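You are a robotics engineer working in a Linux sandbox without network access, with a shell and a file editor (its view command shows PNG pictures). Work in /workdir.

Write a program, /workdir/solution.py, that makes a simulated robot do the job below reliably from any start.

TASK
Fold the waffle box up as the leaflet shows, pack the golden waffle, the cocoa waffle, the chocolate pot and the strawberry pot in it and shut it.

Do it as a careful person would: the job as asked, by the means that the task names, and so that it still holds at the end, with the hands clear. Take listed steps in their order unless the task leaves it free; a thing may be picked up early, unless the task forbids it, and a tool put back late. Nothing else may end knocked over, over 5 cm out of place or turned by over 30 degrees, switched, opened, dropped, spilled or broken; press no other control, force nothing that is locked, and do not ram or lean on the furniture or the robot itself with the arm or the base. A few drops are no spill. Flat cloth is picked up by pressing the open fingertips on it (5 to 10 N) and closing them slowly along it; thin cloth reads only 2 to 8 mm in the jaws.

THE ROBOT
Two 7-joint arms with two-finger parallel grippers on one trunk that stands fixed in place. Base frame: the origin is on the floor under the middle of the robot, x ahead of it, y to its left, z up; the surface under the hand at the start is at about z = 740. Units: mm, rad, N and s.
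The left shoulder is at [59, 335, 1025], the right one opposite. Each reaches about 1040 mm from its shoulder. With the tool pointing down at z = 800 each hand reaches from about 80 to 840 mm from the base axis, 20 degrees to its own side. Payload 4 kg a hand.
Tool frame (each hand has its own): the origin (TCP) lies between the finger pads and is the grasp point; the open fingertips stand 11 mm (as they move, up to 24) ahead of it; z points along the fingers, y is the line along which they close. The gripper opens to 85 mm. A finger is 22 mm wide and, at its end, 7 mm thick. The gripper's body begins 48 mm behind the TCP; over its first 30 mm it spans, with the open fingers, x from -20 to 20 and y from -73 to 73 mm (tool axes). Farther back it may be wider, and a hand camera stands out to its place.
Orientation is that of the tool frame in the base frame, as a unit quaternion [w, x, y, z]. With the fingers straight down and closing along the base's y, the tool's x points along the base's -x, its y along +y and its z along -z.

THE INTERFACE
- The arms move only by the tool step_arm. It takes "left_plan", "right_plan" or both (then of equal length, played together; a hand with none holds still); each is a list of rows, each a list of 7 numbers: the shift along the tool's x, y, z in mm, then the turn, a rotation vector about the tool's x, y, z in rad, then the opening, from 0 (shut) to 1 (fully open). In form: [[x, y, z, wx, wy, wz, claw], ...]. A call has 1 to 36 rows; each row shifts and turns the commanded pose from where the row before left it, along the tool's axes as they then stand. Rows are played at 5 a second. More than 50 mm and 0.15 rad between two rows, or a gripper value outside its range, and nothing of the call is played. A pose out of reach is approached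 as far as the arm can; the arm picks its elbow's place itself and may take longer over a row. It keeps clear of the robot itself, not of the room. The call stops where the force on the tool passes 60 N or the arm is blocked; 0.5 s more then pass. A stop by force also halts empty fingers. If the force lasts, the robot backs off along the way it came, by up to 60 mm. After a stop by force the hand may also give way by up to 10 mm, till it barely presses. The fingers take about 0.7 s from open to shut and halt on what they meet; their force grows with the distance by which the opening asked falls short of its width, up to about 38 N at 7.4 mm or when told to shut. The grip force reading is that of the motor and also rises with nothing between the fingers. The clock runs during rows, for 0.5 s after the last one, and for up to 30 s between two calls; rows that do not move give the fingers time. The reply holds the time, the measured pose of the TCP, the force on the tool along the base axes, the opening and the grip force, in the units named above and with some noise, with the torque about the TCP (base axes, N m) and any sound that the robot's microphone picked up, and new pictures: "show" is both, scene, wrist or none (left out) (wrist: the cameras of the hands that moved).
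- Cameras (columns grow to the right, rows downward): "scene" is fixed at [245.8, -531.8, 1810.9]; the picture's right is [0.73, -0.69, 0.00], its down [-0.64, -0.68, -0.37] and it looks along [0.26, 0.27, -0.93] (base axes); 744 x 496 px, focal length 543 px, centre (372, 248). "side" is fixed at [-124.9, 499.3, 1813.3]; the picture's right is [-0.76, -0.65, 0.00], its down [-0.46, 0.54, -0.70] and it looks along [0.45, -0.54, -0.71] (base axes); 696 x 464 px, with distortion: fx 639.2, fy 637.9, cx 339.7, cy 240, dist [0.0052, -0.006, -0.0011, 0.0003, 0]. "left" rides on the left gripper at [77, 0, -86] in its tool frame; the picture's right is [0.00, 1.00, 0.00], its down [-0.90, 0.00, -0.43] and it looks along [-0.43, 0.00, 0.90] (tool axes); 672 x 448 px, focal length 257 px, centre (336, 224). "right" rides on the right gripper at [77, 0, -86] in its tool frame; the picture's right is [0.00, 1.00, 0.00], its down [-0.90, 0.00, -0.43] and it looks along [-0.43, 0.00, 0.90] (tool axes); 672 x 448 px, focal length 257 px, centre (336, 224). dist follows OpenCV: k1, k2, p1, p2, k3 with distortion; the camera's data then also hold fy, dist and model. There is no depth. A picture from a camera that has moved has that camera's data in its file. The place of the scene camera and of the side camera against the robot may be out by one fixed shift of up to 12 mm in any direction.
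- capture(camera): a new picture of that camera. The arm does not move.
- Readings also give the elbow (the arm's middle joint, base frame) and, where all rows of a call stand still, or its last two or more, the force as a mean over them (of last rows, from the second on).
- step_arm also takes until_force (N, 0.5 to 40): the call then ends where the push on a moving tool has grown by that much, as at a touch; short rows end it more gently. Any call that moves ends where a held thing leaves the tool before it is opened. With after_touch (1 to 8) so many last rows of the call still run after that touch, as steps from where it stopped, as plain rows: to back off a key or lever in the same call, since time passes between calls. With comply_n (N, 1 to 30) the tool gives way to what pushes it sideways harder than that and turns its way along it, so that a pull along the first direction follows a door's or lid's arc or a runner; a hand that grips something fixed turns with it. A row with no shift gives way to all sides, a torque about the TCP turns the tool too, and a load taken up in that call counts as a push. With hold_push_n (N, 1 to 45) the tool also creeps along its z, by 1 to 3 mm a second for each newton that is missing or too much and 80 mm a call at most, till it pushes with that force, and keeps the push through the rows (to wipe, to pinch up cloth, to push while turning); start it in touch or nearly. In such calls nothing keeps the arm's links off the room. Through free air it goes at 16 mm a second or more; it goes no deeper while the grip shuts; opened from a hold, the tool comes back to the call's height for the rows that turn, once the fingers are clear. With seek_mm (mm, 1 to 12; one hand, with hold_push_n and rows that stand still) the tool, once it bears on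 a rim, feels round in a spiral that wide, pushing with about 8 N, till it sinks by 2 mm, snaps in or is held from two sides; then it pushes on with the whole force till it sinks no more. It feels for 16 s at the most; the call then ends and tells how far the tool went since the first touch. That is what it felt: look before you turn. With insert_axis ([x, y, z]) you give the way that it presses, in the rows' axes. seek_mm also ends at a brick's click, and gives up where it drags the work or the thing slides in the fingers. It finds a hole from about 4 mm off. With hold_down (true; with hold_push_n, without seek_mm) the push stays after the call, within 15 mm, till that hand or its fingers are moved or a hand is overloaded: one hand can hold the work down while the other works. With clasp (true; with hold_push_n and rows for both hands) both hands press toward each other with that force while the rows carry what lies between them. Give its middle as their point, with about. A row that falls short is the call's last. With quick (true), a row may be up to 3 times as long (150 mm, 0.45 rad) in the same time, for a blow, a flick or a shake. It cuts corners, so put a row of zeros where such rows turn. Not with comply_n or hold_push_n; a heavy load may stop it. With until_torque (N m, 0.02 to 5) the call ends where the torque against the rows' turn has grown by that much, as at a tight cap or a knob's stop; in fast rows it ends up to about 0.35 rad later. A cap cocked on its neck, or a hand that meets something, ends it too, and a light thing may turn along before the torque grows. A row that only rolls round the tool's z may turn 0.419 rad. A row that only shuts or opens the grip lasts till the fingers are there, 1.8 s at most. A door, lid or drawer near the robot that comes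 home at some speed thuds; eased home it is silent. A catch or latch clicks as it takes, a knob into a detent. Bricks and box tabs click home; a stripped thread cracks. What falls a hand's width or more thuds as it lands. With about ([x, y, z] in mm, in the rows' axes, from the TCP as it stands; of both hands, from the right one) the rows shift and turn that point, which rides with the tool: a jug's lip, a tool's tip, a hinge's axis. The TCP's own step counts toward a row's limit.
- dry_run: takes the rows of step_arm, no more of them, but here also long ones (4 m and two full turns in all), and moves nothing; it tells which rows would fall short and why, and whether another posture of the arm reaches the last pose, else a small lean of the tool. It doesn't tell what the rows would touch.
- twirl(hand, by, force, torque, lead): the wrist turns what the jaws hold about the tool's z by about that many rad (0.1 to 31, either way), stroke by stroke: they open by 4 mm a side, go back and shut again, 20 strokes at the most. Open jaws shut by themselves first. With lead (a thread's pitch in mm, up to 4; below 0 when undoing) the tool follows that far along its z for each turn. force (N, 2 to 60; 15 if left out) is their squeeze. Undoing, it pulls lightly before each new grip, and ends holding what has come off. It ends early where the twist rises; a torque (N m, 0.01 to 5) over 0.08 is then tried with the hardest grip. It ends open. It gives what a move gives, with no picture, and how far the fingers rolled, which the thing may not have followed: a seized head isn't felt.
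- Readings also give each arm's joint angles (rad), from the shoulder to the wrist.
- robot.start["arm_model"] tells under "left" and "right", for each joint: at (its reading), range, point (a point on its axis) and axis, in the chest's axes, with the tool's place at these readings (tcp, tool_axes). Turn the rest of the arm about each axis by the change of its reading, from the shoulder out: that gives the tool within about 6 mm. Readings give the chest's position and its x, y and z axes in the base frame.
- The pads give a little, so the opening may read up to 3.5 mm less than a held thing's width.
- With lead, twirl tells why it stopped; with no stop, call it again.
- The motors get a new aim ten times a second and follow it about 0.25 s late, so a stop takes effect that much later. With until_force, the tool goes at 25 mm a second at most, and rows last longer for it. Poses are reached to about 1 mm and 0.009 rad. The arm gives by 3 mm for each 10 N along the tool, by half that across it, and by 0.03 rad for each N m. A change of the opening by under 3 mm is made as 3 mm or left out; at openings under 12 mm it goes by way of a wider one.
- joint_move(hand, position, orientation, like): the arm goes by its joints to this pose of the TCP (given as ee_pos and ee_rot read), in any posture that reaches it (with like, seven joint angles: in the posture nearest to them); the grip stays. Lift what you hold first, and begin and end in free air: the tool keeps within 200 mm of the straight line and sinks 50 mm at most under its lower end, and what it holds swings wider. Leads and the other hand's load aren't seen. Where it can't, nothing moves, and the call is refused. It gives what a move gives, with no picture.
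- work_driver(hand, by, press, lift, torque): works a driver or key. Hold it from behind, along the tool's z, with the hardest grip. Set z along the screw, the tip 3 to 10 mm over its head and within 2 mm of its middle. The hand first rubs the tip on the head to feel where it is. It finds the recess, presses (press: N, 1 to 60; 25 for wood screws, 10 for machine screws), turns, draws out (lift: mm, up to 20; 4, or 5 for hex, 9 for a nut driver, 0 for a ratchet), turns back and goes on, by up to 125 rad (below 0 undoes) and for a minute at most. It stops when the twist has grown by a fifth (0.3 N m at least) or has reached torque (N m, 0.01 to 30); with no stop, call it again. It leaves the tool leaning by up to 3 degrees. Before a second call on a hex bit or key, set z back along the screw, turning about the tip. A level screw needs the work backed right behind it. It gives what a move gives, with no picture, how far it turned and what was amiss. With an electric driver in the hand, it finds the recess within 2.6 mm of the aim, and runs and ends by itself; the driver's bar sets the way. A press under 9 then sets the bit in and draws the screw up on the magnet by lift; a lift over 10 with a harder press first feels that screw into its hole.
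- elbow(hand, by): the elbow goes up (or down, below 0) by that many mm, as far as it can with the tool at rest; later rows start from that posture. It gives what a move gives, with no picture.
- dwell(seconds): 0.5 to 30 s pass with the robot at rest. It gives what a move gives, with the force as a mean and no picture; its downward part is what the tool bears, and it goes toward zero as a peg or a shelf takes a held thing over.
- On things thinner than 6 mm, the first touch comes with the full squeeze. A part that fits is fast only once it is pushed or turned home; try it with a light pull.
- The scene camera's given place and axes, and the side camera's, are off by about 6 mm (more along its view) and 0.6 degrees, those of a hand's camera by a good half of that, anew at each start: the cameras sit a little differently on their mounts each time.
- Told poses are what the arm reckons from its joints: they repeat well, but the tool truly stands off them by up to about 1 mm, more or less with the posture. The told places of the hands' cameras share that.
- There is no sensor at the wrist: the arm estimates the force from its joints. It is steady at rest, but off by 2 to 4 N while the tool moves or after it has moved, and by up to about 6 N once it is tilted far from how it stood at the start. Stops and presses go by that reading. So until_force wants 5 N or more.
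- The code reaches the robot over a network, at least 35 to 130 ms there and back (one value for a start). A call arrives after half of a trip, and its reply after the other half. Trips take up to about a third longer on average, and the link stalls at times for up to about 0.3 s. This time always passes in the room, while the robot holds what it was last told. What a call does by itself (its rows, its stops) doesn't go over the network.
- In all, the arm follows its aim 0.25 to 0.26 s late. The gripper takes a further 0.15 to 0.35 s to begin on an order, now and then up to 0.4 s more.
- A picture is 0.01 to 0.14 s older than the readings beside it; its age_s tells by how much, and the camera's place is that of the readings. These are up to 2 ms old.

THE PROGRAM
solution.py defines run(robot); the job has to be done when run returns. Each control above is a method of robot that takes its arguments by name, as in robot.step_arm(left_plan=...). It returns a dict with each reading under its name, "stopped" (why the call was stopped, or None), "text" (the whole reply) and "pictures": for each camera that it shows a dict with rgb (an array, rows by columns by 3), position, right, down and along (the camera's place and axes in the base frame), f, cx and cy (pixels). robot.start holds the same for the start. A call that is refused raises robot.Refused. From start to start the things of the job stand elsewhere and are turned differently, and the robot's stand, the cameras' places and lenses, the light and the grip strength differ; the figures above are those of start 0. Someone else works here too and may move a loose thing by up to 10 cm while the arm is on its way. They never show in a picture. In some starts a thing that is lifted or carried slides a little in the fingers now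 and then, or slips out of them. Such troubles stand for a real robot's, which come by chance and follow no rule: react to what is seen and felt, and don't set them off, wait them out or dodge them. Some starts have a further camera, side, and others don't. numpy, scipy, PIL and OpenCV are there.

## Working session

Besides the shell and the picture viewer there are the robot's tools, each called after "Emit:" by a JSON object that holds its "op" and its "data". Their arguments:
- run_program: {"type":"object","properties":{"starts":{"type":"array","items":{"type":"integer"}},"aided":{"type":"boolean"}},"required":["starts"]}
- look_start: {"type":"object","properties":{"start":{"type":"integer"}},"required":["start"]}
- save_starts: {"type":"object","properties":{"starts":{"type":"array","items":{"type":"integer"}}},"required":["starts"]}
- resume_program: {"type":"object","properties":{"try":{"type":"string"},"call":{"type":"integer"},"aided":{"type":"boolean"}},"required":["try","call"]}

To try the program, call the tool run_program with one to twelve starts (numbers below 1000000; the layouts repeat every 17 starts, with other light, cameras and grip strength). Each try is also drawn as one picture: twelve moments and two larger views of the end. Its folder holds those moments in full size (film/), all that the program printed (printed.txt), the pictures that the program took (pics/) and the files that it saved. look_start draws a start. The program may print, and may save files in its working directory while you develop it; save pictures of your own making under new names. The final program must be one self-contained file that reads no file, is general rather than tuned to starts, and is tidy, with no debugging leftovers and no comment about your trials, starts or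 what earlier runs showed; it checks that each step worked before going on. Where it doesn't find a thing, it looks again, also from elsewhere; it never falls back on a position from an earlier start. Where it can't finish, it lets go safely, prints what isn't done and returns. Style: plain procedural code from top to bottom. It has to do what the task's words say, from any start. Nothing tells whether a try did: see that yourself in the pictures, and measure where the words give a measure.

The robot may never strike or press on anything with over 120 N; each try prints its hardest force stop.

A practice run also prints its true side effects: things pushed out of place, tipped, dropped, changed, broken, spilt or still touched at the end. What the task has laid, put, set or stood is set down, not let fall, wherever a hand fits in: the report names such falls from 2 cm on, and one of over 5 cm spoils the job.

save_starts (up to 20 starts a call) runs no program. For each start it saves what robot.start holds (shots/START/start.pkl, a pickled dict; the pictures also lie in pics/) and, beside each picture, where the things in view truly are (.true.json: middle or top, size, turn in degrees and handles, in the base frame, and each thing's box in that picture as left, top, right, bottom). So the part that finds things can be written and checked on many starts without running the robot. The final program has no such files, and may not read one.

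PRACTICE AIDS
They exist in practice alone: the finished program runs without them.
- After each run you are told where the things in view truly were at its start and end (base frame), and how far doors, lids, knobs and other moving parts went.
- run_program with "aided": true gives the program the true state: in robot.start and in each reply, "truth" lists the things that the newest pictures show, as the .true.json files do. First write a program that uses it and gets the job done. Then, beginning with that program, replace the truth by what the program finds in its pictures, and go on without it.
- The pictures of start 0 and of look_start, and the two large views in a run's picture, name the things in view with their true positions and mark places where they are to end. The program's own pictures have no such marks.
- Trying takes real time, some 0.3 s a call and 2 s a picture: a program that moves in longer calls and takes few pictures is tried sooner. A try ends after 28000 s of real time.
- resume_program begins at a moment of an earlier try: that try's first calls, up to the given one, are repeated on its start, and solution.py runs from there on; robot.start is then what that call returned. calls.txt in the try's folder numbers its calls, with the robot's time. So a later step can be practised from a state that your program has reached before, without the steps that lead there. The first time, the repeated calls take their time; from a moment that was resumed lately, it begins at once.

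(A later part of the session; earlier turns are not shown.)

```bash
cd /workdir && cat src/p3.py
```

```text
# ---------------------------------------------------------------- folding

def edge_poses(hinge, out, yaw, away, gap, lean=5, roll=15):
    """Poses that put the inner face of the outer pad on an arc about a hinge.

    The panel points toward the compass angle out; the hand is rolled toward away, so that
    only a corner of the pad touches the table.
    """
    outward = compass(out)
    axes = turn(box_axes() @ np.cross(Z, compass(away)), roll) @ attitude(yaw, lean, out)
    y = np.sign(box_axes() @ outward @ axes[:, 1]) * gap / 2
    x = -11 * np.sign(axes[2, 0]) if roll else 0

    def on_arc(angle, radius, rise=0, behind=0):
        c, s = cos_sin(angle)
        point = vec(*hinge, 0.2 + rise) + radius * (c * outward + s * Z) + behind * (s * outward - c * Z)
        return tips_at(point, axes, gap, x, y)
    return on_arc


def steady(hand, u, v, lean, toward, force=34):
    """One hand pins the box; the other makes sure that it still lies where it was last seen."""
    if S['hold'] and S['hold'][0] == hand and S['pinned'] == (u, v):
        return
    for _ in range(3):
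        release()
        park(OTHER[hand])
        known, S['pinned'] = S['box'], (u, v)
        hold_down(hand, u, v, lean, toward, force)
        locate_past_holder()
        if distance(known, S['box']) < 9:
            return
    raise Trouble('the box does not stay where it is seen')


def locate_past_holder():
    holder = S['hold'][0]
    locate_box(OTHER[holder], 130 if holder == 'right' else min(S['pinned'][1] - 120, -170))


def lift_edge(hand, on_arc, length, preload):
    """Press the pad against the cut edge of a flat panel; gives the poses that then lift it."""
    travel(hand, on_arc(0, length + 10, 70))
    move(hand, on_arc(0, length + 8, 15), on_arc(0, length + 6, 2), on_arc(0, length + 5, -4))
    move(hand, on_arc(0, length - preload, -4), step=2.5)
    return [on_arc(angle, length - preload) for angle in (0, 5, 12, 20, 28, 36)]


def overfold(hand, panel, hinge, out, length, gap, top, seconds, enough):
    """Fold a panel well past upright and hold it there, so that its crease sets."""
    for preload, aside in ((10, 0), (12, 8), (8, -8), (13, 0), (10, 14)):
        if S['shape'].get(panel, 0) >= enough:
            return
        spot = vec(*hinge) + aside * compass(out + 90)[:2]
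        yaw, away = (180, 180) if out == -90 else (90, 90 * SIDE[hand])
        on_arc, angle = edge_poses(spot, out, yaw, away, gap), S['shape'].get(panel, 0) - 22
        if angle < 10:
            path, angle = lift_edge(hand, on_arc, length, preload), 36
        else:
            travel(hand, on_arc(angle, length + 15, 50))
            path, top = [on_arc(angle, length + 15), on_arc(angle, length - 8)], top + 3
        move(hand, *path, *[on_arc(a, length - 11, 0, 1) for a in (*range(angle + 10, top - 6, 14), top)])
        wait(seconds)
        move(hand, *[on_arc(a, length - 8) for a in range(top - 18, 84, -20)], on_arc(80, length - 6),
             on_arc(68, length + 2), on_arc(62, length + 15), on_arc(62, length + 15, 40))
        view = 60 if hand == 'left' else min(hinge[1] - 50 * (out != -90), -150)
        S['shape'][panel] = panel_angle(panel, look_from(hand, 0, view, 300, 90))
        if S['shape'][panel] < 30:
            S['shape'][panel] = 0
            locate_past_holder()
    if S['shape'][panel] < enough:
        raise Trouble('the %s does not stay up' % panel)


def slide_box(side, goal):
    """Right hand: take a side wall and slide the box to a new place (x, y, yaw)."""
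    start = S['box']

    def on_wall(x, y, yaw, gap):
        place = to_world(((FLOOR_U + 1.5) * SIGN[side], 0, 28), (x, y, yaw))
        return place + tip_depth(gap) * Z, turn(Z, yaw + 90) @ DOWN, gap
    travel('right', raised(on_wall(*start, 44), 60))
    move('right', on_wall(*start, 44), *ramp(on_wall, [(*start, 44), (*start, 0), (*start, 0)], [6, 2]))
    rows = int(max(np.linalg.norm(goal[:2] - start[:2]) / 10, abs(goal[2] - start[2]) / 2)) + 1
    move('right', *ramp(on_wall, [(*start, 0), (*goal, 0), (*goal, 0)], [rows, 2]))
    move('right', *[on_wall(*goal, 30)] * 4, raised(on_wall(*goal, 30), 80))
    S['box'] = goal


def bring_box(side, needs):
    """Slide the box, if need be, to where the next steps have room and both hands reach it."""
    for _ in range(3):
        if distance(best_place(*needs), S['box']) == 0:
            return
        release()
        park('left')
        locate_box('right', -40)
        slide_box(side, best_place(*needs))
        locate_box('right', -40)


def fold_side(side):
    if side == 'far':
        hand = 'right'
        steady('left', 0, 50, 30, 90)
    else:
        hand = 'left'
        steady('right', 40, -55, 28, -90)
    brace(4 * SIGN[side], 0)
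    overfold(hand, side + ' side', (FLOOR_U * SIGN[side], 0), 90 - 90 * SIGN[side], 53.1, 60, 148, 6, 69)


def fold_sides():
    """Fold up a side that has room as the blank lies; by it, bring the box into place; then the other."""
    spare = {side: margins(S['box'][None], *needs)[0] for side, needs in SIDE_NEEDS.items()}
    first, second = ('near', 'far') if spare['near'] > min(spare['far'], 12) else ('far', 'near')
    fold_side(first)
    bring_box(first, FRONT_NEEDS)
    fold_side(second)


def sweep_ear(hand, side, end):
    """Sweep an ear inward round its upright hinge, well past square, and let it spring back."""
    c, s = cos_sin(82)
    up, inward, lengthwise = vec(c * side, 0, s), vec(-s * side, 0, c), vec(0, end, 0)
    axes = attitude(180, 12, 90 * end)

    def behind_ear(angle, off=13):
        c, s = cos_sin(angle)
        point = vec(FLOOR_U * side, 90 * end, 0) + 16 * up
        return tips_at(point + 36 * (c * lengthwise + s * inward) + off * (s * lengthwise - c * inward), axes)
    travel(hand, raised(behind_ear(0, 34), 70), 90)
    move(hand, behind_ear(0, 34), *[behind_ear(angle) for angle in range(0, 151, 15)])
    wait(3)
    move(hand, behind_ear(130), behind_ear(100), behind_ear(85), raised(behind_ear(85), 70))


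def fold_ears(hand, end, sign):
    ears = {'%s %s ear' % (side, end): SIGN[side] for side in ('near', 'far')}
    for _ in range(3):
        standing_out = [ear for ear in ears if not S['shape'].get(ear)]
        if not standing_out:
            return
        for ear in standing_out:
            sweep_ear(hand, ears[ear], sign)
        picture = look_from(hand, 0, 135 * sign, 300, 90)
        for ear in standing_out:
            S['shape'][ear] = 0 if panel_angle(ear, picture, (0, 84)) == 0 else 84
    raise Trouble('the %s ears do not stay in' % end)


def fold_back_ears():
    steady('left', 0, 50, 30, 90)
    fold_ears('right', 'back', -1)


def fold_front_ears():
    steady('right', 0, -65, 28, -90)
    fold_ears('left', 'front', 1)


def crease_inner_wall():
    lifting, rolling = edge_poses((0, 151), 90, 180, 180, 50), edge_poses((0, 148), 90, 180, 180, 50)
    for preload in (9, 11, 7, 12, 9):
        move('left', *lift_edge('left', lifting, 52, preload), lifting(46, 41, 0, 1), lifting(60, 41, 0, 1),
             *[rolling(a, 43, 2, 1) for a in (75, 90, 105, 120)],
             *[rolling(a, 41, 4, 1) for a in (135, 150, 165, 176)])
        wait(5)
        move('left', rolling(150, 42, 4), rolling(120, 44, 3), rolling(90, 46, 3), rolling(70, 52),
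             rolling(60, 62), rolling(60, 62, 30))
        if panel_angle('inner wall', look_from('left', 0, 150, 300, 90)) > 60:
            S['shape']['inner wall'] = 92
            return
        locate_past_holder()
    raise Trouble('the inner wall does not stay up')


def outside_front(v, z, lean, gap):
    """Left hand astride the front wall; (v, z) is the inner edge of the outer fingertip."""
    axes = attitude(180, lean, 90)
    return tips_at((0, v, z), axes, gap, 0, np.sign(box_axes()[:, 1] @ axes[:, 1]) * gap / 2)


def over_front(u, z, tilt, gap):
    """Left hand astride the front wall and tilted along it, so that its knuckles press on top."""
    return tips_at((u, 90, z), attitude(180, tilt, 180), gap, -11)


def fold_front():
    """Raise the front wall, roll the inner wall over the ears and press till its tabs click."""
    steady('right', 0, -65, 28, -90)
    brace(0, 4)
    if not S['shape'].get('inner wall'):
        crease_inner_wall()
    on_arc, length = edge_poses((0, FLOOR_V), 90, 180, 180, OPEN, 8, 0), 59.7
    travel('left', on_arc(0, length + 16, 75))
    move('left', on_arc(0, length + 14, 15), on_arc(0, length + 8, 2), on_arc(0, length + 4, -2))
    move('left', on_arc(0, length - 6, -2), step=2.5)
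    move('left', *[on_arc(a, length - 6) for a in (0, 6, 13, 20, 28, 36)])
    move('left', on_arc(46, length - 9, 0, 1), on_arc(60, length - 12, 0, 1))
    move('left', outside_front(112, 36, 25, OPEN), outside_front(100, 38, 36, OPEN), outside_front(93, 38, 36, OPEN))
    move('left', *ramp(outside_front, [(93, 38, 36, OPEN), (93, 38, 36, 40)], [10]))
    move('left', *ramp(outside_front, [(93, 38, 36, 40), (93, 38, 24, 34), (93, 37, 12, 28), (93, 35, 0, 23),
                                       (93, 30, 0, 16), (93, 26, 0, 10), (93, 24, 0, 0), (93, 24, 0, 0)], [4] * 7))
    if jaw_width('left') < 2.5:
        raise Trouble('the front wall is not between the fingers')
    S['clicks'] = 0
    move('left', *[over_front(-11, 28, 0, 9)] * 6)
    move('left', *ramp(over_front, [(-11, 28, 0, 9), (30, 16, 42, 9)], [10]))
    for force in (30, 32, 34, 34, 34):
        reply = move('left', *ramp(over_front, [(30, 16, 42, 9), (30, -14, 42, 9), (30, -14, 42, 9)], [12, 2]))
        z = -np.clip(14 * force / max(reply['left_wrist_force'][2], 1), 14, 21)
        move('left', *[over_front(30, z, 42, 0)] * 5, *[over_front(30, z - 3, 42, 0)] * 4)
        move('left', *[over_front(30, z, 42, 14)] * 7)
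        move('left', *[over_front(30, 10, 42, 14)] * 3)
        if S['clicks'] >= 2:
            break
    move('left', *[over_front(30, 20, 42, 40)] * 4, over_front(0, 80, 42, 40))
    if S['clicks'] < 2:
        raise Trouble('the tabs of the inner wall did not click home')
    S['shape'].update({'front wall': 90, 'wall top': 88, 'inner wall': 92, 'far side': 89, 'near side': 89,
                       'far front ear': 90, 'near front ear': 90})


def crease_lid():
    """Crease the flap and the wings while the table backs the lid."""
    bring_box('far', LID_NEEDS)
    steady('left', 0, -200, 38, 100)
    brace(0, -4)
    overfold('right', 'flap', (0, -323), -90, 46, 40, 135, 3, 57)
    for side in ('far', 'near'):
        brace(4 * SIGN[side], 0)
        overfold('right', side + ' wing', (LID_U * SIGN[side], -255), 90 - 90 * SIGN[side], 45.7, 50, 160, 6, 87)


def on_flap(wall, lid, lean, gap, rise=0, pull=0):
    """Right hand on the flap, with the back wall and the lid at these angles."""
    (wall_c, wall_s), (lid_c, lid_s) = cos_sin(wall), cos_sin(wall + lid)
    hinge = (0, -FLOOR_V - (WALL + pull) * wall_c - LID_LENGTH * lid_c, 0.7 + (WALL + pull) * wall_s + LID_LENGTH * lid_s)
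    axes = attitude(180, lean, 90)
    return tips_at(vec(*hinge) - (12 + rise) * (axes[:, 2] @ box_axes()), axes, gap)


def raise_lid():
    """Take the lid by its flap, and break the creases of the lid and of the back wall."""
    steady('left', 0, 18, 18, 90, 24)
    travel('right', on_flap(0, 0, 0, 56, 90))
    move('right', on_flap(0, 0, 0, 56, 30), on_flap(0, 0, 0, 56),
         *ramp(on_flap, [(0, 0, 0, 56), (0, 0, 0, 0), (0, 0, 0, 0)], [5, 3]))
    if jaw_width('right') < 0.7:
        raise Trouble('the flap is not between the fingers')
    move('right', *ramp(on_flap, [(0, 0, 0, 0), (3, 30, 10, 0), (8, 60, 22, 0), (10, 75, 28, 0)], [4, 4, 3]))
    wait(1)
    move('right', *ramp(on_flap, [(10, 75, 28, 0, 0, 0), (30, 55, 30, 0, 0, 0), (55, 30, 30, 0, 0, 1),
                                  (80, 8, 30, 0, 0, 1)], [4, 4, 6]))
    wait(4)
    move('right', *ramp(on_flap, [(80, 8, 30, 0), (55, 22, 26, 0), (30, 32, 22, 0)], [3, 3]))
    move('right', *ramp(on_flap, [(30, 32, 22, 0, 0), (30, 32, 22, 40, 0), (30, 32, 22, 40, 60)], [4, 3]))
    before = dict(S['shape'])
    S['shape'].update({'back wall': 28, 'lid': 30, 'flap': 56})
    if panel_angle('lid', look_from('right', 0, -300, 380, 90, 270), range(-28, 60, 4)) < 8:
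        S['shape'] = before
        raise Trouble('the lid does not stay up')
    park('right', 270)
    release()


# ---------------------------------------------------------------- packing

def is_packed(name, picture):
    """Whether a piece of food lies at its place, or between that and the nearest walls."""
    place = FOOD[name]['place']
    seen = see_food(name, picture, to_world((*place, 0)), 70, TABLE + CARD)
    if not seen:
        return False
    u, v = (to_box((*seen[0], TABLE))[:2] - place) * np.sign(place)
    return -11 < u < 18 and -12 < v < 30


def find_food(name, picture):
    """Place and direction of a piece of food, from the view over the box and the tray or from others."""
    for view in (None, (130, 200, 330, 180), (0, 130, 330, 90), (0, 200, 330, 250)):
        picture = look_from('left', *view) if view else picture
        seen = see_food(name, picture, to_world((0, 180, 0)), 340, TABLE + TRAY)
        if seen:
            return seen
    raise Trouble('the %s is not to be seen' % name)


def close_in(name, seen, attempt):
    """Hover over a piece of food till it is seen right under the fingers; gives the pose to grip it."""
    food = FOOD[name]
    for _ in range(4):
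        yaw = (seen[1] - 45) % 180 + 45 if 'waffle' in name else (135, 90, 180)[attempt % 3]
        place = vec(*seen[0], TABLE + TRAY + food['height'] + tip_depth(food['grip']))
        pose = place, turn(Z, yaw) @ DOWN, food['width'] + 14
        travel('left', raised(pose, 55), 75, settle=3)
        before, seen = seen, see_food(name, look('left'), seen[0], 80, TABLE + TRAY)
        if not seen:
            break
        if np.linalg.norm(seen[0] - before[0]) < 4 and abs((seen[1] - before[1] + 90) % 180 - 90) < 4:
            return vec(*seen[0], place[2]), turn(Z, (seen[1] - before[1] + 90) % 180 - 90) @ pose[1], pose[2]
    raise Trouble('the %s is not under the fingers' % name)


def lower(pose):
    """Left hand: go down gently; tells whether it got there without meeting anything too early."""
    move('left', pose, step=5, until_force=6)
    return measured('left')[0][2] < pose[0][2] + 9


def set_down(pose):
    """Left hand: lower the food till it stands; tells whether nothing was in the way."""
    move('left', raised(pose, 28), step=25)
    S['carrying'] = False
    return lower(pose)


def fetch(name, seen, attempt):
    """Left hand: pick up a piece of food, carry it low and set it down at its place in the box."""
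    food = FOOD[name]
    pick = close_in(name, seen, attempt)
    move('left', raised(pick, 28))
    if not lower(pick):
        raise Trouble('the fingers do not fit round the %s' % name)
    pick = with_gap(pick, food['grip'])
    if move('left', *[pick] * 6)['left_gripper_force'] < 0.7:
        raise Trouble('the %s is not between the fingers' % name)

    def held_at(u, v, foot):
        return tips_at((u, v, foot + food['height']), attitude(180), food['grip'])
    u, v = food['place']
    if to_box(pick[0])[1] > 150:
        path = [raised(pick, 38), held_at(u, 150, 42), held_at(u, 135, WALL + 15), held_at(u, v, WALL + 15)]
    else:
        path = [raised(pick, WALL + 13), held_at(u, v, WALL + 15)]
    S['carrying'] = True
    move('left', raised(pick, 12), *path, step=25)
    if not set_down(held_at(u, v, CARD)):
        S['carrying'] = True
        move('left', *path[::-1], step=25)
        set_down(pick)
    pose = with_gap(S['aim']['left'], food['width'] + 4)
    move('left', *[pose] * 4, raised(pose, 30), raised(pose, 70))


def pack():
    """Fetch piece after piece till one picture shows all of them at their places in the box."""
    attempts = dict.fromkeys(FOOD, 0)
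    while True:
        picture = locate_box('left', -20, 0, 90)
        name = next((name for name in FOOD if not is_packed(name, picture)), None)
        if name is None:
            return
        if attempts[name] == 5:
            raise Trouble('the %s is not in the box' % name)
        try:
            fetch(name, find_food(name, picture), attempts[name])
        except Trouble as trouble:
            print('Trouble: %s.' % trouble)
            withdraw('left')
        attempts[name] += 1


# ---------------------------------------------------------------- shutting

def before_box(v, z, lean):
    """Left hand shut, flat side to the box's front; (v, z) is the fingertips' leading edge."""
    return tips_at((0, v, z), attitude(270, lean, 90), 0, -11)


def behind_box(v, z, lean):
    """Right hand shut, flat side to the box's back; (v, z) is the fingertips' leading edge."""
    return tips_at((0, v, z), attitude(90, lean, -90), 0, -11)


def on_lid(angle, along):
    c, s = cos_sin(angle)
    return behind_box(-FLOOR_V + along * s - 0.7 * c, WALL + 0.2 + along * c + 0.7 * s, 0)


def shut():
    """Push the back wall upright against the left hand, roll over onto the lid and tuck the flap in."""
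    travel('left', before_box(130, 60, 35))
    move('left', before_box(115, 30, 35), before_box(95, 15, 35))
    move('right', behind_box(-290, 240, 10), behind_box(-290, 110, 15), behind_box(-240, 38, 15))
    move('right', *[behind_box(*key) for key in
                    ((-150, 36, 15), (-125, 40, 12), (-108, 44, 10), (-98, 45, 8), (-92, 45, 6))], step=8)
    move('right', behind_box(-92, 52, 4), behind_box(-89, 59, 2), behind_box(-80, 68, 0), step=4)
    move('right', on_lid(55, 22), on_lid(60, 25), on_lid(64, 45), on_lid(68, 70), step=6)
    move('left', before_box(150, 25, 35), before_box(150, 60, 4), before_box(135, 60, 4))
    move('left', before_box(85, 60, 4), step=4)
    move('right', on_lid(72, 70), on_lid(76, 70), on_lid(80, 70), step=2)
    move('left', before_box(100, 64, 4), before_box(130, 100, 10), step=8)
    move('right', on_lid(84, 90), on_lid(88, 120), on_lid(92, 150), step=8)
    wait(8)
    move('right', behind_box(58, 75, 0), step=5)
    S['shape'].update({'back wall': 90, 'lid': 90, 'flap': 88})
    park('left')
    picture = look_from('right', 0, -5, 240, 90, 90)
    park('right', 270)
    track_box([picture], 24, 6)
    if panel_angle('lid', picture, range(40, 92)) < 88 or is_packed('strawberry pot', picture):
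        raise Trouble('the lid does not stay shut')


# ---------------------------------------------------------------- the job

STEPS = (('finding the blank', survey),
         ('folding the sides up', fold_sides),
         ('folding the back ears in', fold_back_ears),
         ('folding the front ears in', fold_front_ears),
         ('folding the front wall', fold_front),
         ('creasing the flap and the wings', crease_lid),
         ('raising the back wall and the lid', raise_lid),
         ('packing the waffles and pots', pack),
         ('shutting the lid', shut))


def begin(robot):
    S.clear()
    S.update(robot=robot, reply=robot.start, model=robot.start['arm_model'], hold=None, carrying=False, clicks=0,
             shape={}, wood={}, mounts={hand: np.zeros(6) for hand in HANDS}, box=vec(450, -200, 0))
    S['aim'] = {hand: (*measured(hand), OPEN) for hand in HANDS}


def run(robot):
    begin(robot)
    for number, (_, step) in enumerate(STEPS):
        for _ in range(2):
            try:
                step()
                break
            except (Trouble, robot.Refused) as trouble:
                print('Trouble: %s.' % trouble)
                for hand in sorted(HANDS, key=lambda hand: bool(S['hold']) and S['hold'][0] == hand):
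                    withdraw(hand)
        else:
            print('Not done: %s.' % ', '.join(name for name, _ in STEPS[number:]))
            return
```

```bash
cd /workdir && cat src/p2.py
```

```text
# ---------------------------------------------------------------- the shape of the box

def both_ways(half):
    return half + [(-u, v) for u, v in half[::-1]]


def cut_pattern():
    """Each panel with its parent, the compass angle and distance of its hinge, and its flat outline."""
    panels = {
        'floor': (None, 0, 0, both_ways([(88.4, -92), (88.4, 92)])),
        'front wall': ('floor', 90, 92, both_ways([(88.4, 92), (88.4, 146.1)])),
        'wall top': ('front wall', 90, 146.1, both_ways([(85.3, 146.1), (85.3, 151)])),
        'inner wall': ('wall top', 90, 151, both_ways([(85.5, 151), (83, 202.6), (66, 202.6), (66, 204.5),
                                                       (32, 204.5), (32, 202.6)])),
        'back wall': ('floor', -90, 92, both_ways([(88.4, -92), (88.4, -146)])),
        'lid': ('back wall', -90, 146, both_ways([(85.3, -146), (85.3, -323)])),
        'flap': ('lid', -90, 323, both_ways([(80, -323), (69, -368.6)]))}
    for side, sign in (('far', 1), ('near', -1)):
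        def mirrored(points, end=1):
            return [(sign * u, end * v) for u, v in points]
        out = 90 - 90 * sign
        ear = [(90, 90), (140, 90), (140, 130), (130, 149), (90, 149)]
        wing = [(85.3, -150), (103.5, -159.5), (115.7, -174.3), (125.6, -190.4), (131.2, -205), (131.2, -299.6), (85.3, -317.7)]
        panels[side + ' side'] = ('floor', out, 88.4, mirrored([(88.4, -90), (141.5, -90), (141.5, 90), (88.4, 90)]))
        panels[side + ' front ear'] = (side + ' side', 90, 90, mirrored(ear))
        panels[side + ' back ear'] = (side + ' side', -90, 90, mirrored(ear, -1))
        panels[side + ' wing'] = ('lid', out, 85.3, mirrored(wing))
    return panels


PANELS = cut_pattern()


def faces(shape, eye):
    """Corners (box frame) of the face that each panel shows to the eye, for the given fold angles."""
    frames, corners = {None: (np.eye(3), CARD / 2 * Z)}, {}
    for name, (parent, out, distance, outline) in PANELS.items():
        axes, shift = frames[parent]
        fold, hinge = turn(np.cross(compass(out), Z), shape.get(name, 0)), distance * compass(out)
        axes, shift = axes @ fold, axes @ (hinge - fold @ hinge) + shift
        frames[name] = axes, shift
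        middle = vec(*outline) @ axes[:, :2].T + shift
        corners[name] = middle + CARD / 2 * np.sign((eye - middle[0]) @ axes[:, 2]) * axes[:, 2]
    return corners


def lies_flat(name):
    return name is None or (not S['shape'].get(name) and lies_flat(PANELS[name][0]))


def is_firm(name):
    """Whether a panel's place is sure enough to tell from it where the box is."""
    latched = 'wall top' in S['shape'] and name in ('front wall', 'wall top', 'far side', 'near side')
    return latched or lies_flat('lid' if name == 'flap' else name)


# ---------------------------------------------------------------- pictures

def camera(picture, mounts=None):
    """Place and axes of a hand's camera, corrected for how it truly sits on its mount."""
    mount = (mounts or S['mounts'])[picture['hand']]
    axes = picture['axes']
    return picture['position'] + axes @ mount[:3], axes @ Rotation.from_rotvec(mount[3:], degrees=True).as_matrix()


def project(picture, points, mounts=None):
    place, axes = camera(picture, mounts)
    seen = (points - place) @ axes
    return picture['f'] * seen[..., :2] / np.maximum(seen[..., 2:], 20) + (picture['cx'], picture['cy'])


def sample(image, pixels, outside=0):
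    pixels = pixels.astype(np.float32)
    return cv2.remap(image, pixels[..., 0], pixels[..., 1], cv2.INTER_LINEAR, borderValue=(outside,) * 4)


def grid(x_range, y_range, cell, z):
    """World points of a level map; its rows run along x and its columns along y."""
    x, y = np.meshgrid(np.arange(*x_range, cell), np.arange(*y_range, cell), indexing='ij')
    return np.stack([x, y, np.full(x.shape, z)], -1)


def develop(hand, shot):
    """Add to a picture its brightness and tints, each relative to the wood of the table."""
    picture = dict(shot, hand=hand, axes=np.c_[shot['right'], shot['down'], shot['along']])
    red, green, blue = np.log(cv2.GaussianBlur(shot['rgb'].astype(np.float32), (0, 0), 0.8) + 3).transpose(2, 0, 1)
    tones = np.dstack([green, blue - red, green - red])
    upper = cv2.blur(tones, (7, 7))[:270:3, ::3].reshape(-1, 3)
    lit = upper[upper[:, 0] > np.percentile(upper[:, 0], 90) - 0.8]
    wood = S['wood'].get(hand, np.percentile(lit[:, 1], 20))
    for width in (0.12, 0.08):
        alike = lit[np.abs(lit[:, 1] - wood) < width]
        wood = np.median(alike[:, 1]) if len(alike) > 200 else wood
    S['wood'].setdefault(hand, wood)
    tones -= np.median(alike if len(alike) > 200 else lit, 0)
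    picture['light'], picture['blue'], picture['green'] = (np.ascontiguousarray(t) for t in tones.transpose(2, 0, 1))
    dark = cv2.morphologyEx((picture['light'] < -1.15).astype(np.uint8), cv2.MORPH_OPEN, np.ones((5, 5)))
    picture['clear'] = 1 - cv2.dilate(dark, np.ones((7, 7))).astype(np.float32)
    picture['card'] = np.clip((picture['blue'] - 0.08) / 0.16, 0, 1)
    return picture


def look(hand):
    return develop(hand, S['robot'].capture(camera=hand)['pictures'][hand])


def look_from(hand, u, v, height, yaw=180, clearance=130):
    """A picture with the hand's camera over (u, v); it sees farthest toward the compass angle yaw."""
    axes = attitude(yaw)
    pose = within_reach(hand, (to_world((u, v, height)) - axes @ vec(77, 0, -86), axes, OPEN))
    travel(hand, pose, clearance, settle=3)
    return look(hand)


# ---------------------------------------------------------------- finding the box

def silhouette(picture, shape):
    mask = np.zeros(picture['card'].shape, np.uint8)
    for corners in faces(shape, to_box(camera(picture)[0])).values():
        cv2.fillPoly(mask, [np.round(16 * project(picture, to_world(corners))).astype(np.int32)], 1, shift=4)
    return mask


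def match_outline(picture, span):
    """Points of the box's outline, its normals in the picture, and where card meets wood along them."""
    mask = silhouette(picture, S['shape']).astype(np.float32)
    points, tangents = [], []
    for name, corners in faces(S['shape'], to_box(camera(picture)[0])).items():
        for a, b in zip(corners, np.roll(corners, -1, 0)) if is_firm(name) else ():
            length = np.linalg.norm(b - a)
            for along in np.arange(5, length - 4, 5):
                points.append(a + (b - a) * along / length)
                tangents.append((b - a) / length)
    points = vec(*points)
    pixels = project(picture, to_world(points))
    tangent = project(picture, to_world(points + tangents)) - pixels
    tangent /= np.linalg.norm(tangent, axis=1, keepdims=True) + 1e-9
    normal = tangent[:, ::-1] * (1, -1)
    beside = sample(mask, pixels[:, None] + vec(-5, -2, 2, 5)[:, None] * normal[:, None])
    step = beside[:, :2].mean(1) - beside[:, 2:].mean(1)
    normal *= np.sign(step)[:, None]
    offsets = np.arange(-span - 3, span + 3.1, 0.5)
    rays = pixels[:, None] + offsets[:, None] * normal[:, None]
    blue = sum(sample(picture['blue'], rays + k * tangent[:, None]) for k in (-1.5, 0, 1.5)) / 3
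    clear = sample(picture['clear'], rays)
    inner, outer = (blue[:, :-12] + blue[:, 2:-10]) / 2, (blue[:, 12:] + blue[:, 10:-2]) / 2
    usable = (clear[:, :-12] > 0.9) & (clear[:, 12:] > 0.9) & (np.abs(outer) < 0.17) & (inner - outer > 0.14)
    drop = blue[:, 3:-9] + blue[:, 4:-8] + blue[:, 5:-7] - blue[:, 7:-5] - blue[:, 8:-4] - blue[:, 9:-3]
    best = np.argmax(np.where(usable, drop, -9), 1)
    rows = np.arange(len(best))
    shown = (np.abs(step) > 0.8) & (sample(picture['clear'], pixels[:, None])[:, 0] > 0.9)
    good = shown & usable[rows, best]
    near = best[:, None] + np.arange(13)
    level = (blue[rows[:, None], near] - outer[rows, best, None]) / np.maximum((inner - outer)[rows, best, None], 0.1)
    where = offsets[best] - 0.25 + 0.5 * np.clip(level, -0.2, 1.2).sum(1)
    return points[good], normal[good], (pixels + where[:, None] * normal)[good], shown.sum()


def fit_box(pictures, calibrate=False):
    """Fit the box's place, and on request the camera mounts; gives the share of the outline that fits."""
    hands = sorted({picture['hand'] for picture in pictures}) if calibrate else []
    spread = np.tile([4, 4, 4, 0.4, 0.4, 0.4], len(hands))

    def unpack(values):
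        return values[:3], {**S['mounts'], **{hand: values[3 + 6 * k:9 + 6 * k] for k, hand in enumerate(hands)}}

    def misses(values):
        box, mounts = unpack(values)
        edges = [((project(picture, to_world(points, box), mounts) - found) * normals).sum(1)
                 for picture, (points, normals, found, _) in zip(pictures, matches)]
        return np.concatenate([*edges, values[3:] / spread, (box - S['box']) * 0.01])
    for span in (12, 6, 3):
        matches = [match_outline(picture, span) for picture in pictures]
        if sum(len(match[0]) for match in matches) < 20:
            return 0
        fit = least_squares(misses, np.concatenate([S['box'], *[S['mounts'][hand] for hand in hands]]),
                            loss='soft_l1', f_scale=0.5)
        S['box'], S['mounts'] = unpack(fit.x)
    count = sum(len(match[0]) for match in matches)
    return np.sum(np.abs(fit.fun[:count]) < 1.5) / sum(match[3] for match in matches)


def search_box(pictures, reach, angle):
    """The box's rough place, within a distance and an angle of where it is thought to be."""
    cell, (x, y, yaw) = 4, S['box']
    half = reach + 420
    points = grid((x - half, x + half + 1), (y - half, y + half + 1), cell, TABLE)
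    votes = sum(sample((2 * picture['card'] - 1) * picture['clear'], project(picture, points)) for picture in pictures)
    votes = np.clip(votes, -1, 1)
    eye, best = to_box(camera(pictures[0])[0]), None
    shadows = [eye + (corners - eye) * (eye[2] / (eye[2] - corners[:, 2:])) for corners in faces(S['shape'], eye).values()]
    for trial in np.arange(yaw - angle, yaw + angle + 1, 2):
        mask = np.zeros((211, 211), np.uint8)
        for shadow in shadows:
            cv2.fillPoly(mask, [np.round(to_world(shadow, (0, 0, trial))[:, 1::-1] / cell + 105).astype(np.int32)], 1)
        band = np.ones((11, 11))
        pattern = (mask - 0.7 * cv2.erode(mask, band)) - (cv2.dilate(mask, band) - mask)
        _, score, _, (column, row) = cv2.minMaxLoc(cv2.matchTemplate(votes, pattern.astype(np.float32), cv2.TM_CCORR))
        if best is None or score > best[0]:
            best = score, vec(x - reach + cell * row, y - reach + cell * column, trial)
    return best[1]


def over_bare_table(picture):
    """The pixels that would show bare wood if the box were not there."""
    place, axes = camera(picture)
    rows, columns = np.indices(picture['card'].shape)
    rays = np.dstack([columns - picture['cx'], rows - picture['cy'], np.full(rows.shape, picture['f'])]) @ axes.T
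    return sample(S['room'], map_cells(place + rays * (TABLE - place[2]) / np.minimum(rays[..., 2:], -1))) > 4


def panel_angle(name, picture, angles=range(0, 111, 3)):
    """The fold angle at which a panel's silhouette fits the picture best."""
    wood = (1 - 2 * picture['card']) * picture['clear'] * over_bare_table(picture)
    return min(angles, key=lambda angle: wood[silhouette(picture, {**S['shape'], name: angle}) > 0].sum())


def track_box(pictures, reach=112, angle=24, least=0.45):
    """Update the box's place from the pictures, also if it was moved; tells whether they show it."""
    known, fits = S['box'], []
    for guess in (known, search_box(pictures, reach, angle)):
        S['box'] = guess
        fits.append((fit_box(pictures), S['box']))
    share, box = max(fits, key=lambda fit: fit[0])
    S['box'] = box if share > least else known
    return share > least


def locate_box(hand, v, u=60, yaw=180, clearance=130):
    """Update the box's place from a picture over (u, v), or else from nearby; gives the picture."""
    for shift, height in ((0, 330), (-45, 370), (35, 370)):
        picture = look_from(hand, u + shift, v, height, yaw, clearance)
        if track_box([picture]):
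            return picture
    raise Trouble('the box is not to be seen')


def distance(box, other):
    """How far two places of the box lie apart, at its corners."""
    return np.linalg.norm((box - other) * (1, 1, 2))


def survey():
    """Find the blank, learn from several views of it how the cameras sit, and map the table."""
    for hand in HANDS:
        swing_to(hand, (vec(430, 240 * SIDE[hand], TABLE + 300), turn(Z, 180) @ DOWN, OPEN))
    for v, yaw in ((0, 180), (-150, 110), (100, 250)):
        if not track_box([look_from('right', 110, v, 400, yaw)], 200, 44, 0.25):
            continue
        park('left')
        pictures = [look_from('right', *view) for view in ((0, 40, 330, 260), (70, -120, 370, 180), (0, -280, 330, 100))]
        park('right')
        pictures += [look_from('left', *view) for view in ((0, 40, 330, 110), (70, 140, 370, 180), (0, 200, 330, 260))]
        if fit_box(pictures, calibrate=True) > 0.7:
            return map_table(pictures)
        S['mounts'] = {hand: np.zeros(6) for hand in HANDS}
        park('left')
    raise Trouble('the blank is not to be seen clearly')


# ---------------------------------------------------------------- room on the table

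def map_table(pictures):
    """Map how far each spot is from the table's near edge and from whatever stands on the table."""
    points = grid((0, 1000), (-1000, 600), MAP_CELL, TABLE)
    free = np.zeros(points.shape[:2], np.uint8)
    for picture in pictures:
        wood = (np.abs(picture['blue']) < 0.15) & (np.abs(picture['green']) < 0.08) & (picture['light'] > -0.9)
        free |= sample(wood.astype(np.float32), project(picture, points)) > 0.9
    beside_box = np.abs(points[0, :, 1] - S['box'][1]) < 400
    edge = np.argmax(free[:, beside_box].mean(1) > 0.4)
    blank = np.zeros_like(free)
    for corners in faces({}, Z).values():
        cv2.fillPoly(blank, [np.round(map_cells(to_world(corners))).astype(np.int32)], 1)
    free = cv2.morphologyEx(free | cv2.dilate(blank, np.ones((3, 3))), cv2.MORPH_CLOSE, np.ones((5, 5)))
    free[:edge] = 0
    S['room'] = MAP_CELL * (cv2.distanceTransform(free, cv2.DIST_L2, 5) - cv2.distanceTransform(1 - free, cv2.DIST_L2, 5))
    S['home'] = S['box']


def map_cells(points):
    return (points[..., 1::-1] + (1000, 0)) / MAP_CELL


def margins(places, spots, wrists):
    """For each place (x, y, yaw) of the box, the least that is to spare in room and in reach.

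    spots are (u, v, the free distance wanted there); wrists are (hand, u, v, height).
    """
    c, s = cos_sin(places[:, 2:])

    def laid(u, v):
        return np.stack([places[:, :1] + c * u - s * v, places[:, 1:2] + s * u + c * v], -1)
    u, v, wanted = vec(*spots).T
    spare = (sample(S['room'], map_cells(laid(u, v))) - wanted).min(1)
    for hand, u, v, height in wrists:
        level = np.linalg.norm(laid(u, v)[:, 0] - SHOULDER[hand][:2], axis=1)
        arm = np.hypot(level, TABLE + height - SHOULDER[hand][2])
        spare = np.minimum(spare, np.minimum(arm - 245, 722 - arm))
    return spare


def best_place(spots, wrists):
    """Where the box should lie for the next steps; it stays where it is if that will do."""
    x, y, _ = S['home']
    places = np.stack(np.meshgrid(np.arange(x - 120, x + 121, 6), np.arange(y - 84, y + 160, 6),
                                  np.arange(-18, 19, 3)), -1).reshape(-1, 3)
    places = np.vstack([S['box'], places])
    effort = np.linalg.norm((places - S['box']) * (1, 1, 3), axis=1)
    score = np.minimum(margins(places, spots, wrists), 22) - 0.01 * effort - 0.1 * np.abs(places[:, 2])
    score[0] += 8
    return places[np.argmax(score)]


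# ---------------------------------------------------------------- finding the food

def oval(yaw, length, width, cell):
    """A mask of a waffle's shape, with its length along yaw, on a map of 140 mm square."""
    x, y = np.moveaxis(grid((-70, 71), (-70, 71), cell, 0) @ turn(Z, yaw), -1, 0)[:2]
    return (np.abs(2 * x / length) ** 3 + np.abs(2 * y / width) ** 3 < 1).astype(np.float32)


def see_waffle(name, picture, points, cell):
    """Middle and direction of the patch of the waffle's colour, and how well it has its shape."""
    light, blue, green = (sample(picture[tone], project(picture, points)) for tone in ('light', 'blue', 'green'))
    golden = (blue < -0.3) & (light > -1.5)
    patch = (green < -0.06) & (green > -0.6) & (golden if 'golden' in name else ~golden & (light < -0.6))
    patch = cv2.morphologyEx(patch.astype(np.float32), cv2.MORPH_CLOSE, np.ones((8 // cell + 1,) * 2))
    fits = []
    for yaw in range(0, 180, 10):
        inside, around = oval(yaw, 94, 54, cell), oval(yaw, 130, 90, cell) - oval(yaw, 104, 66, cell)
        scores = cv2.filter2D(patch, -1, inside / inside.sum() - 0.5 * around / around.sum(), borderType=cv2.BORDER_CONSTANT)
        fits.append((scores.max(), yaw, points.reshape(-1, 3)[scores.argmax()]))
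    score, yaw, middle = max(fits, key=lambda fit: fit[0])
    for _ in range(3 if score > 0.3 else 0):
        own = points[(patch > 0) & (np.abs((points - middle) @ turn(Z, yaw)) < (58, 36, 1)).all(-1)]
        middle, spread = own.mean(0), np.cov(own[:, :2].T)
        yaw = np.degrees(np.arctan2(2 * spread[0, 1], spread[0, 0] - spread[1, 1])) / 2 % 180
    return middle, yaw, score / 0.65


def see_pot(name, picture, points, cell):
    """Middle of the rings on the pot's foil, and how plain they are."""
    light, green = (sample(picture[tone], project(picture, points)) for tone in ('light', 'green'))
    slope = cv2.Sobel(light, -1, 0, 1) + 1j * cv2.Sobel(light, -1, 1, 0)
    edges = slope ** 2 / (np.abs(slope) ** 2 + (0.25 * cell) ** 2)
    offsets = grid((-28, 29), (-28, 29), cell, 0) @ (1, 1j, 0)
    ring = (np.abs(offsets) > 17) & (np.abs(offsets) < 26)
    rays = np.exp(2j * np.angle(offsets)) * ring / ring.sum()
    scores = cv2.filter2D(edges.real, -1, rays.real) + cv2.filter2D(edges.imag, -1, rays.imag)
    red = (cv2.blur(green, (24 // cell + 1,) * 2) < -0.33).astype(np.uint8)
    suits = red if 'strawberry' in name else 1 - cv2.dilate(red, np.ones((30 // cell,) * 2))
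    scores = cv2.GaussianBlur(scores, (0, 0), 1 / cell) * suits
    return points.reshape(-1, 3)[scores.argmax()], 0, scores.max() / 0.35


def see_food(name, picture, around, reach, foot):
    """Place (x, y) and direction of a piece of food within reach of a point, or None."""
    cell = 1 if reach < 100 else 2
    x, y = np.round(around[:2])
    see, level = (see_waffle, 11) if 'waffle' in name else (see_pot, 21)
    middle, yaw, plainness = see(name, picture, grid((x - reach, x + reach), (y - reach, y + reach), cell, foot + level), cell)
    return (middle[:2], yaw) if plainness > 1 else None
```

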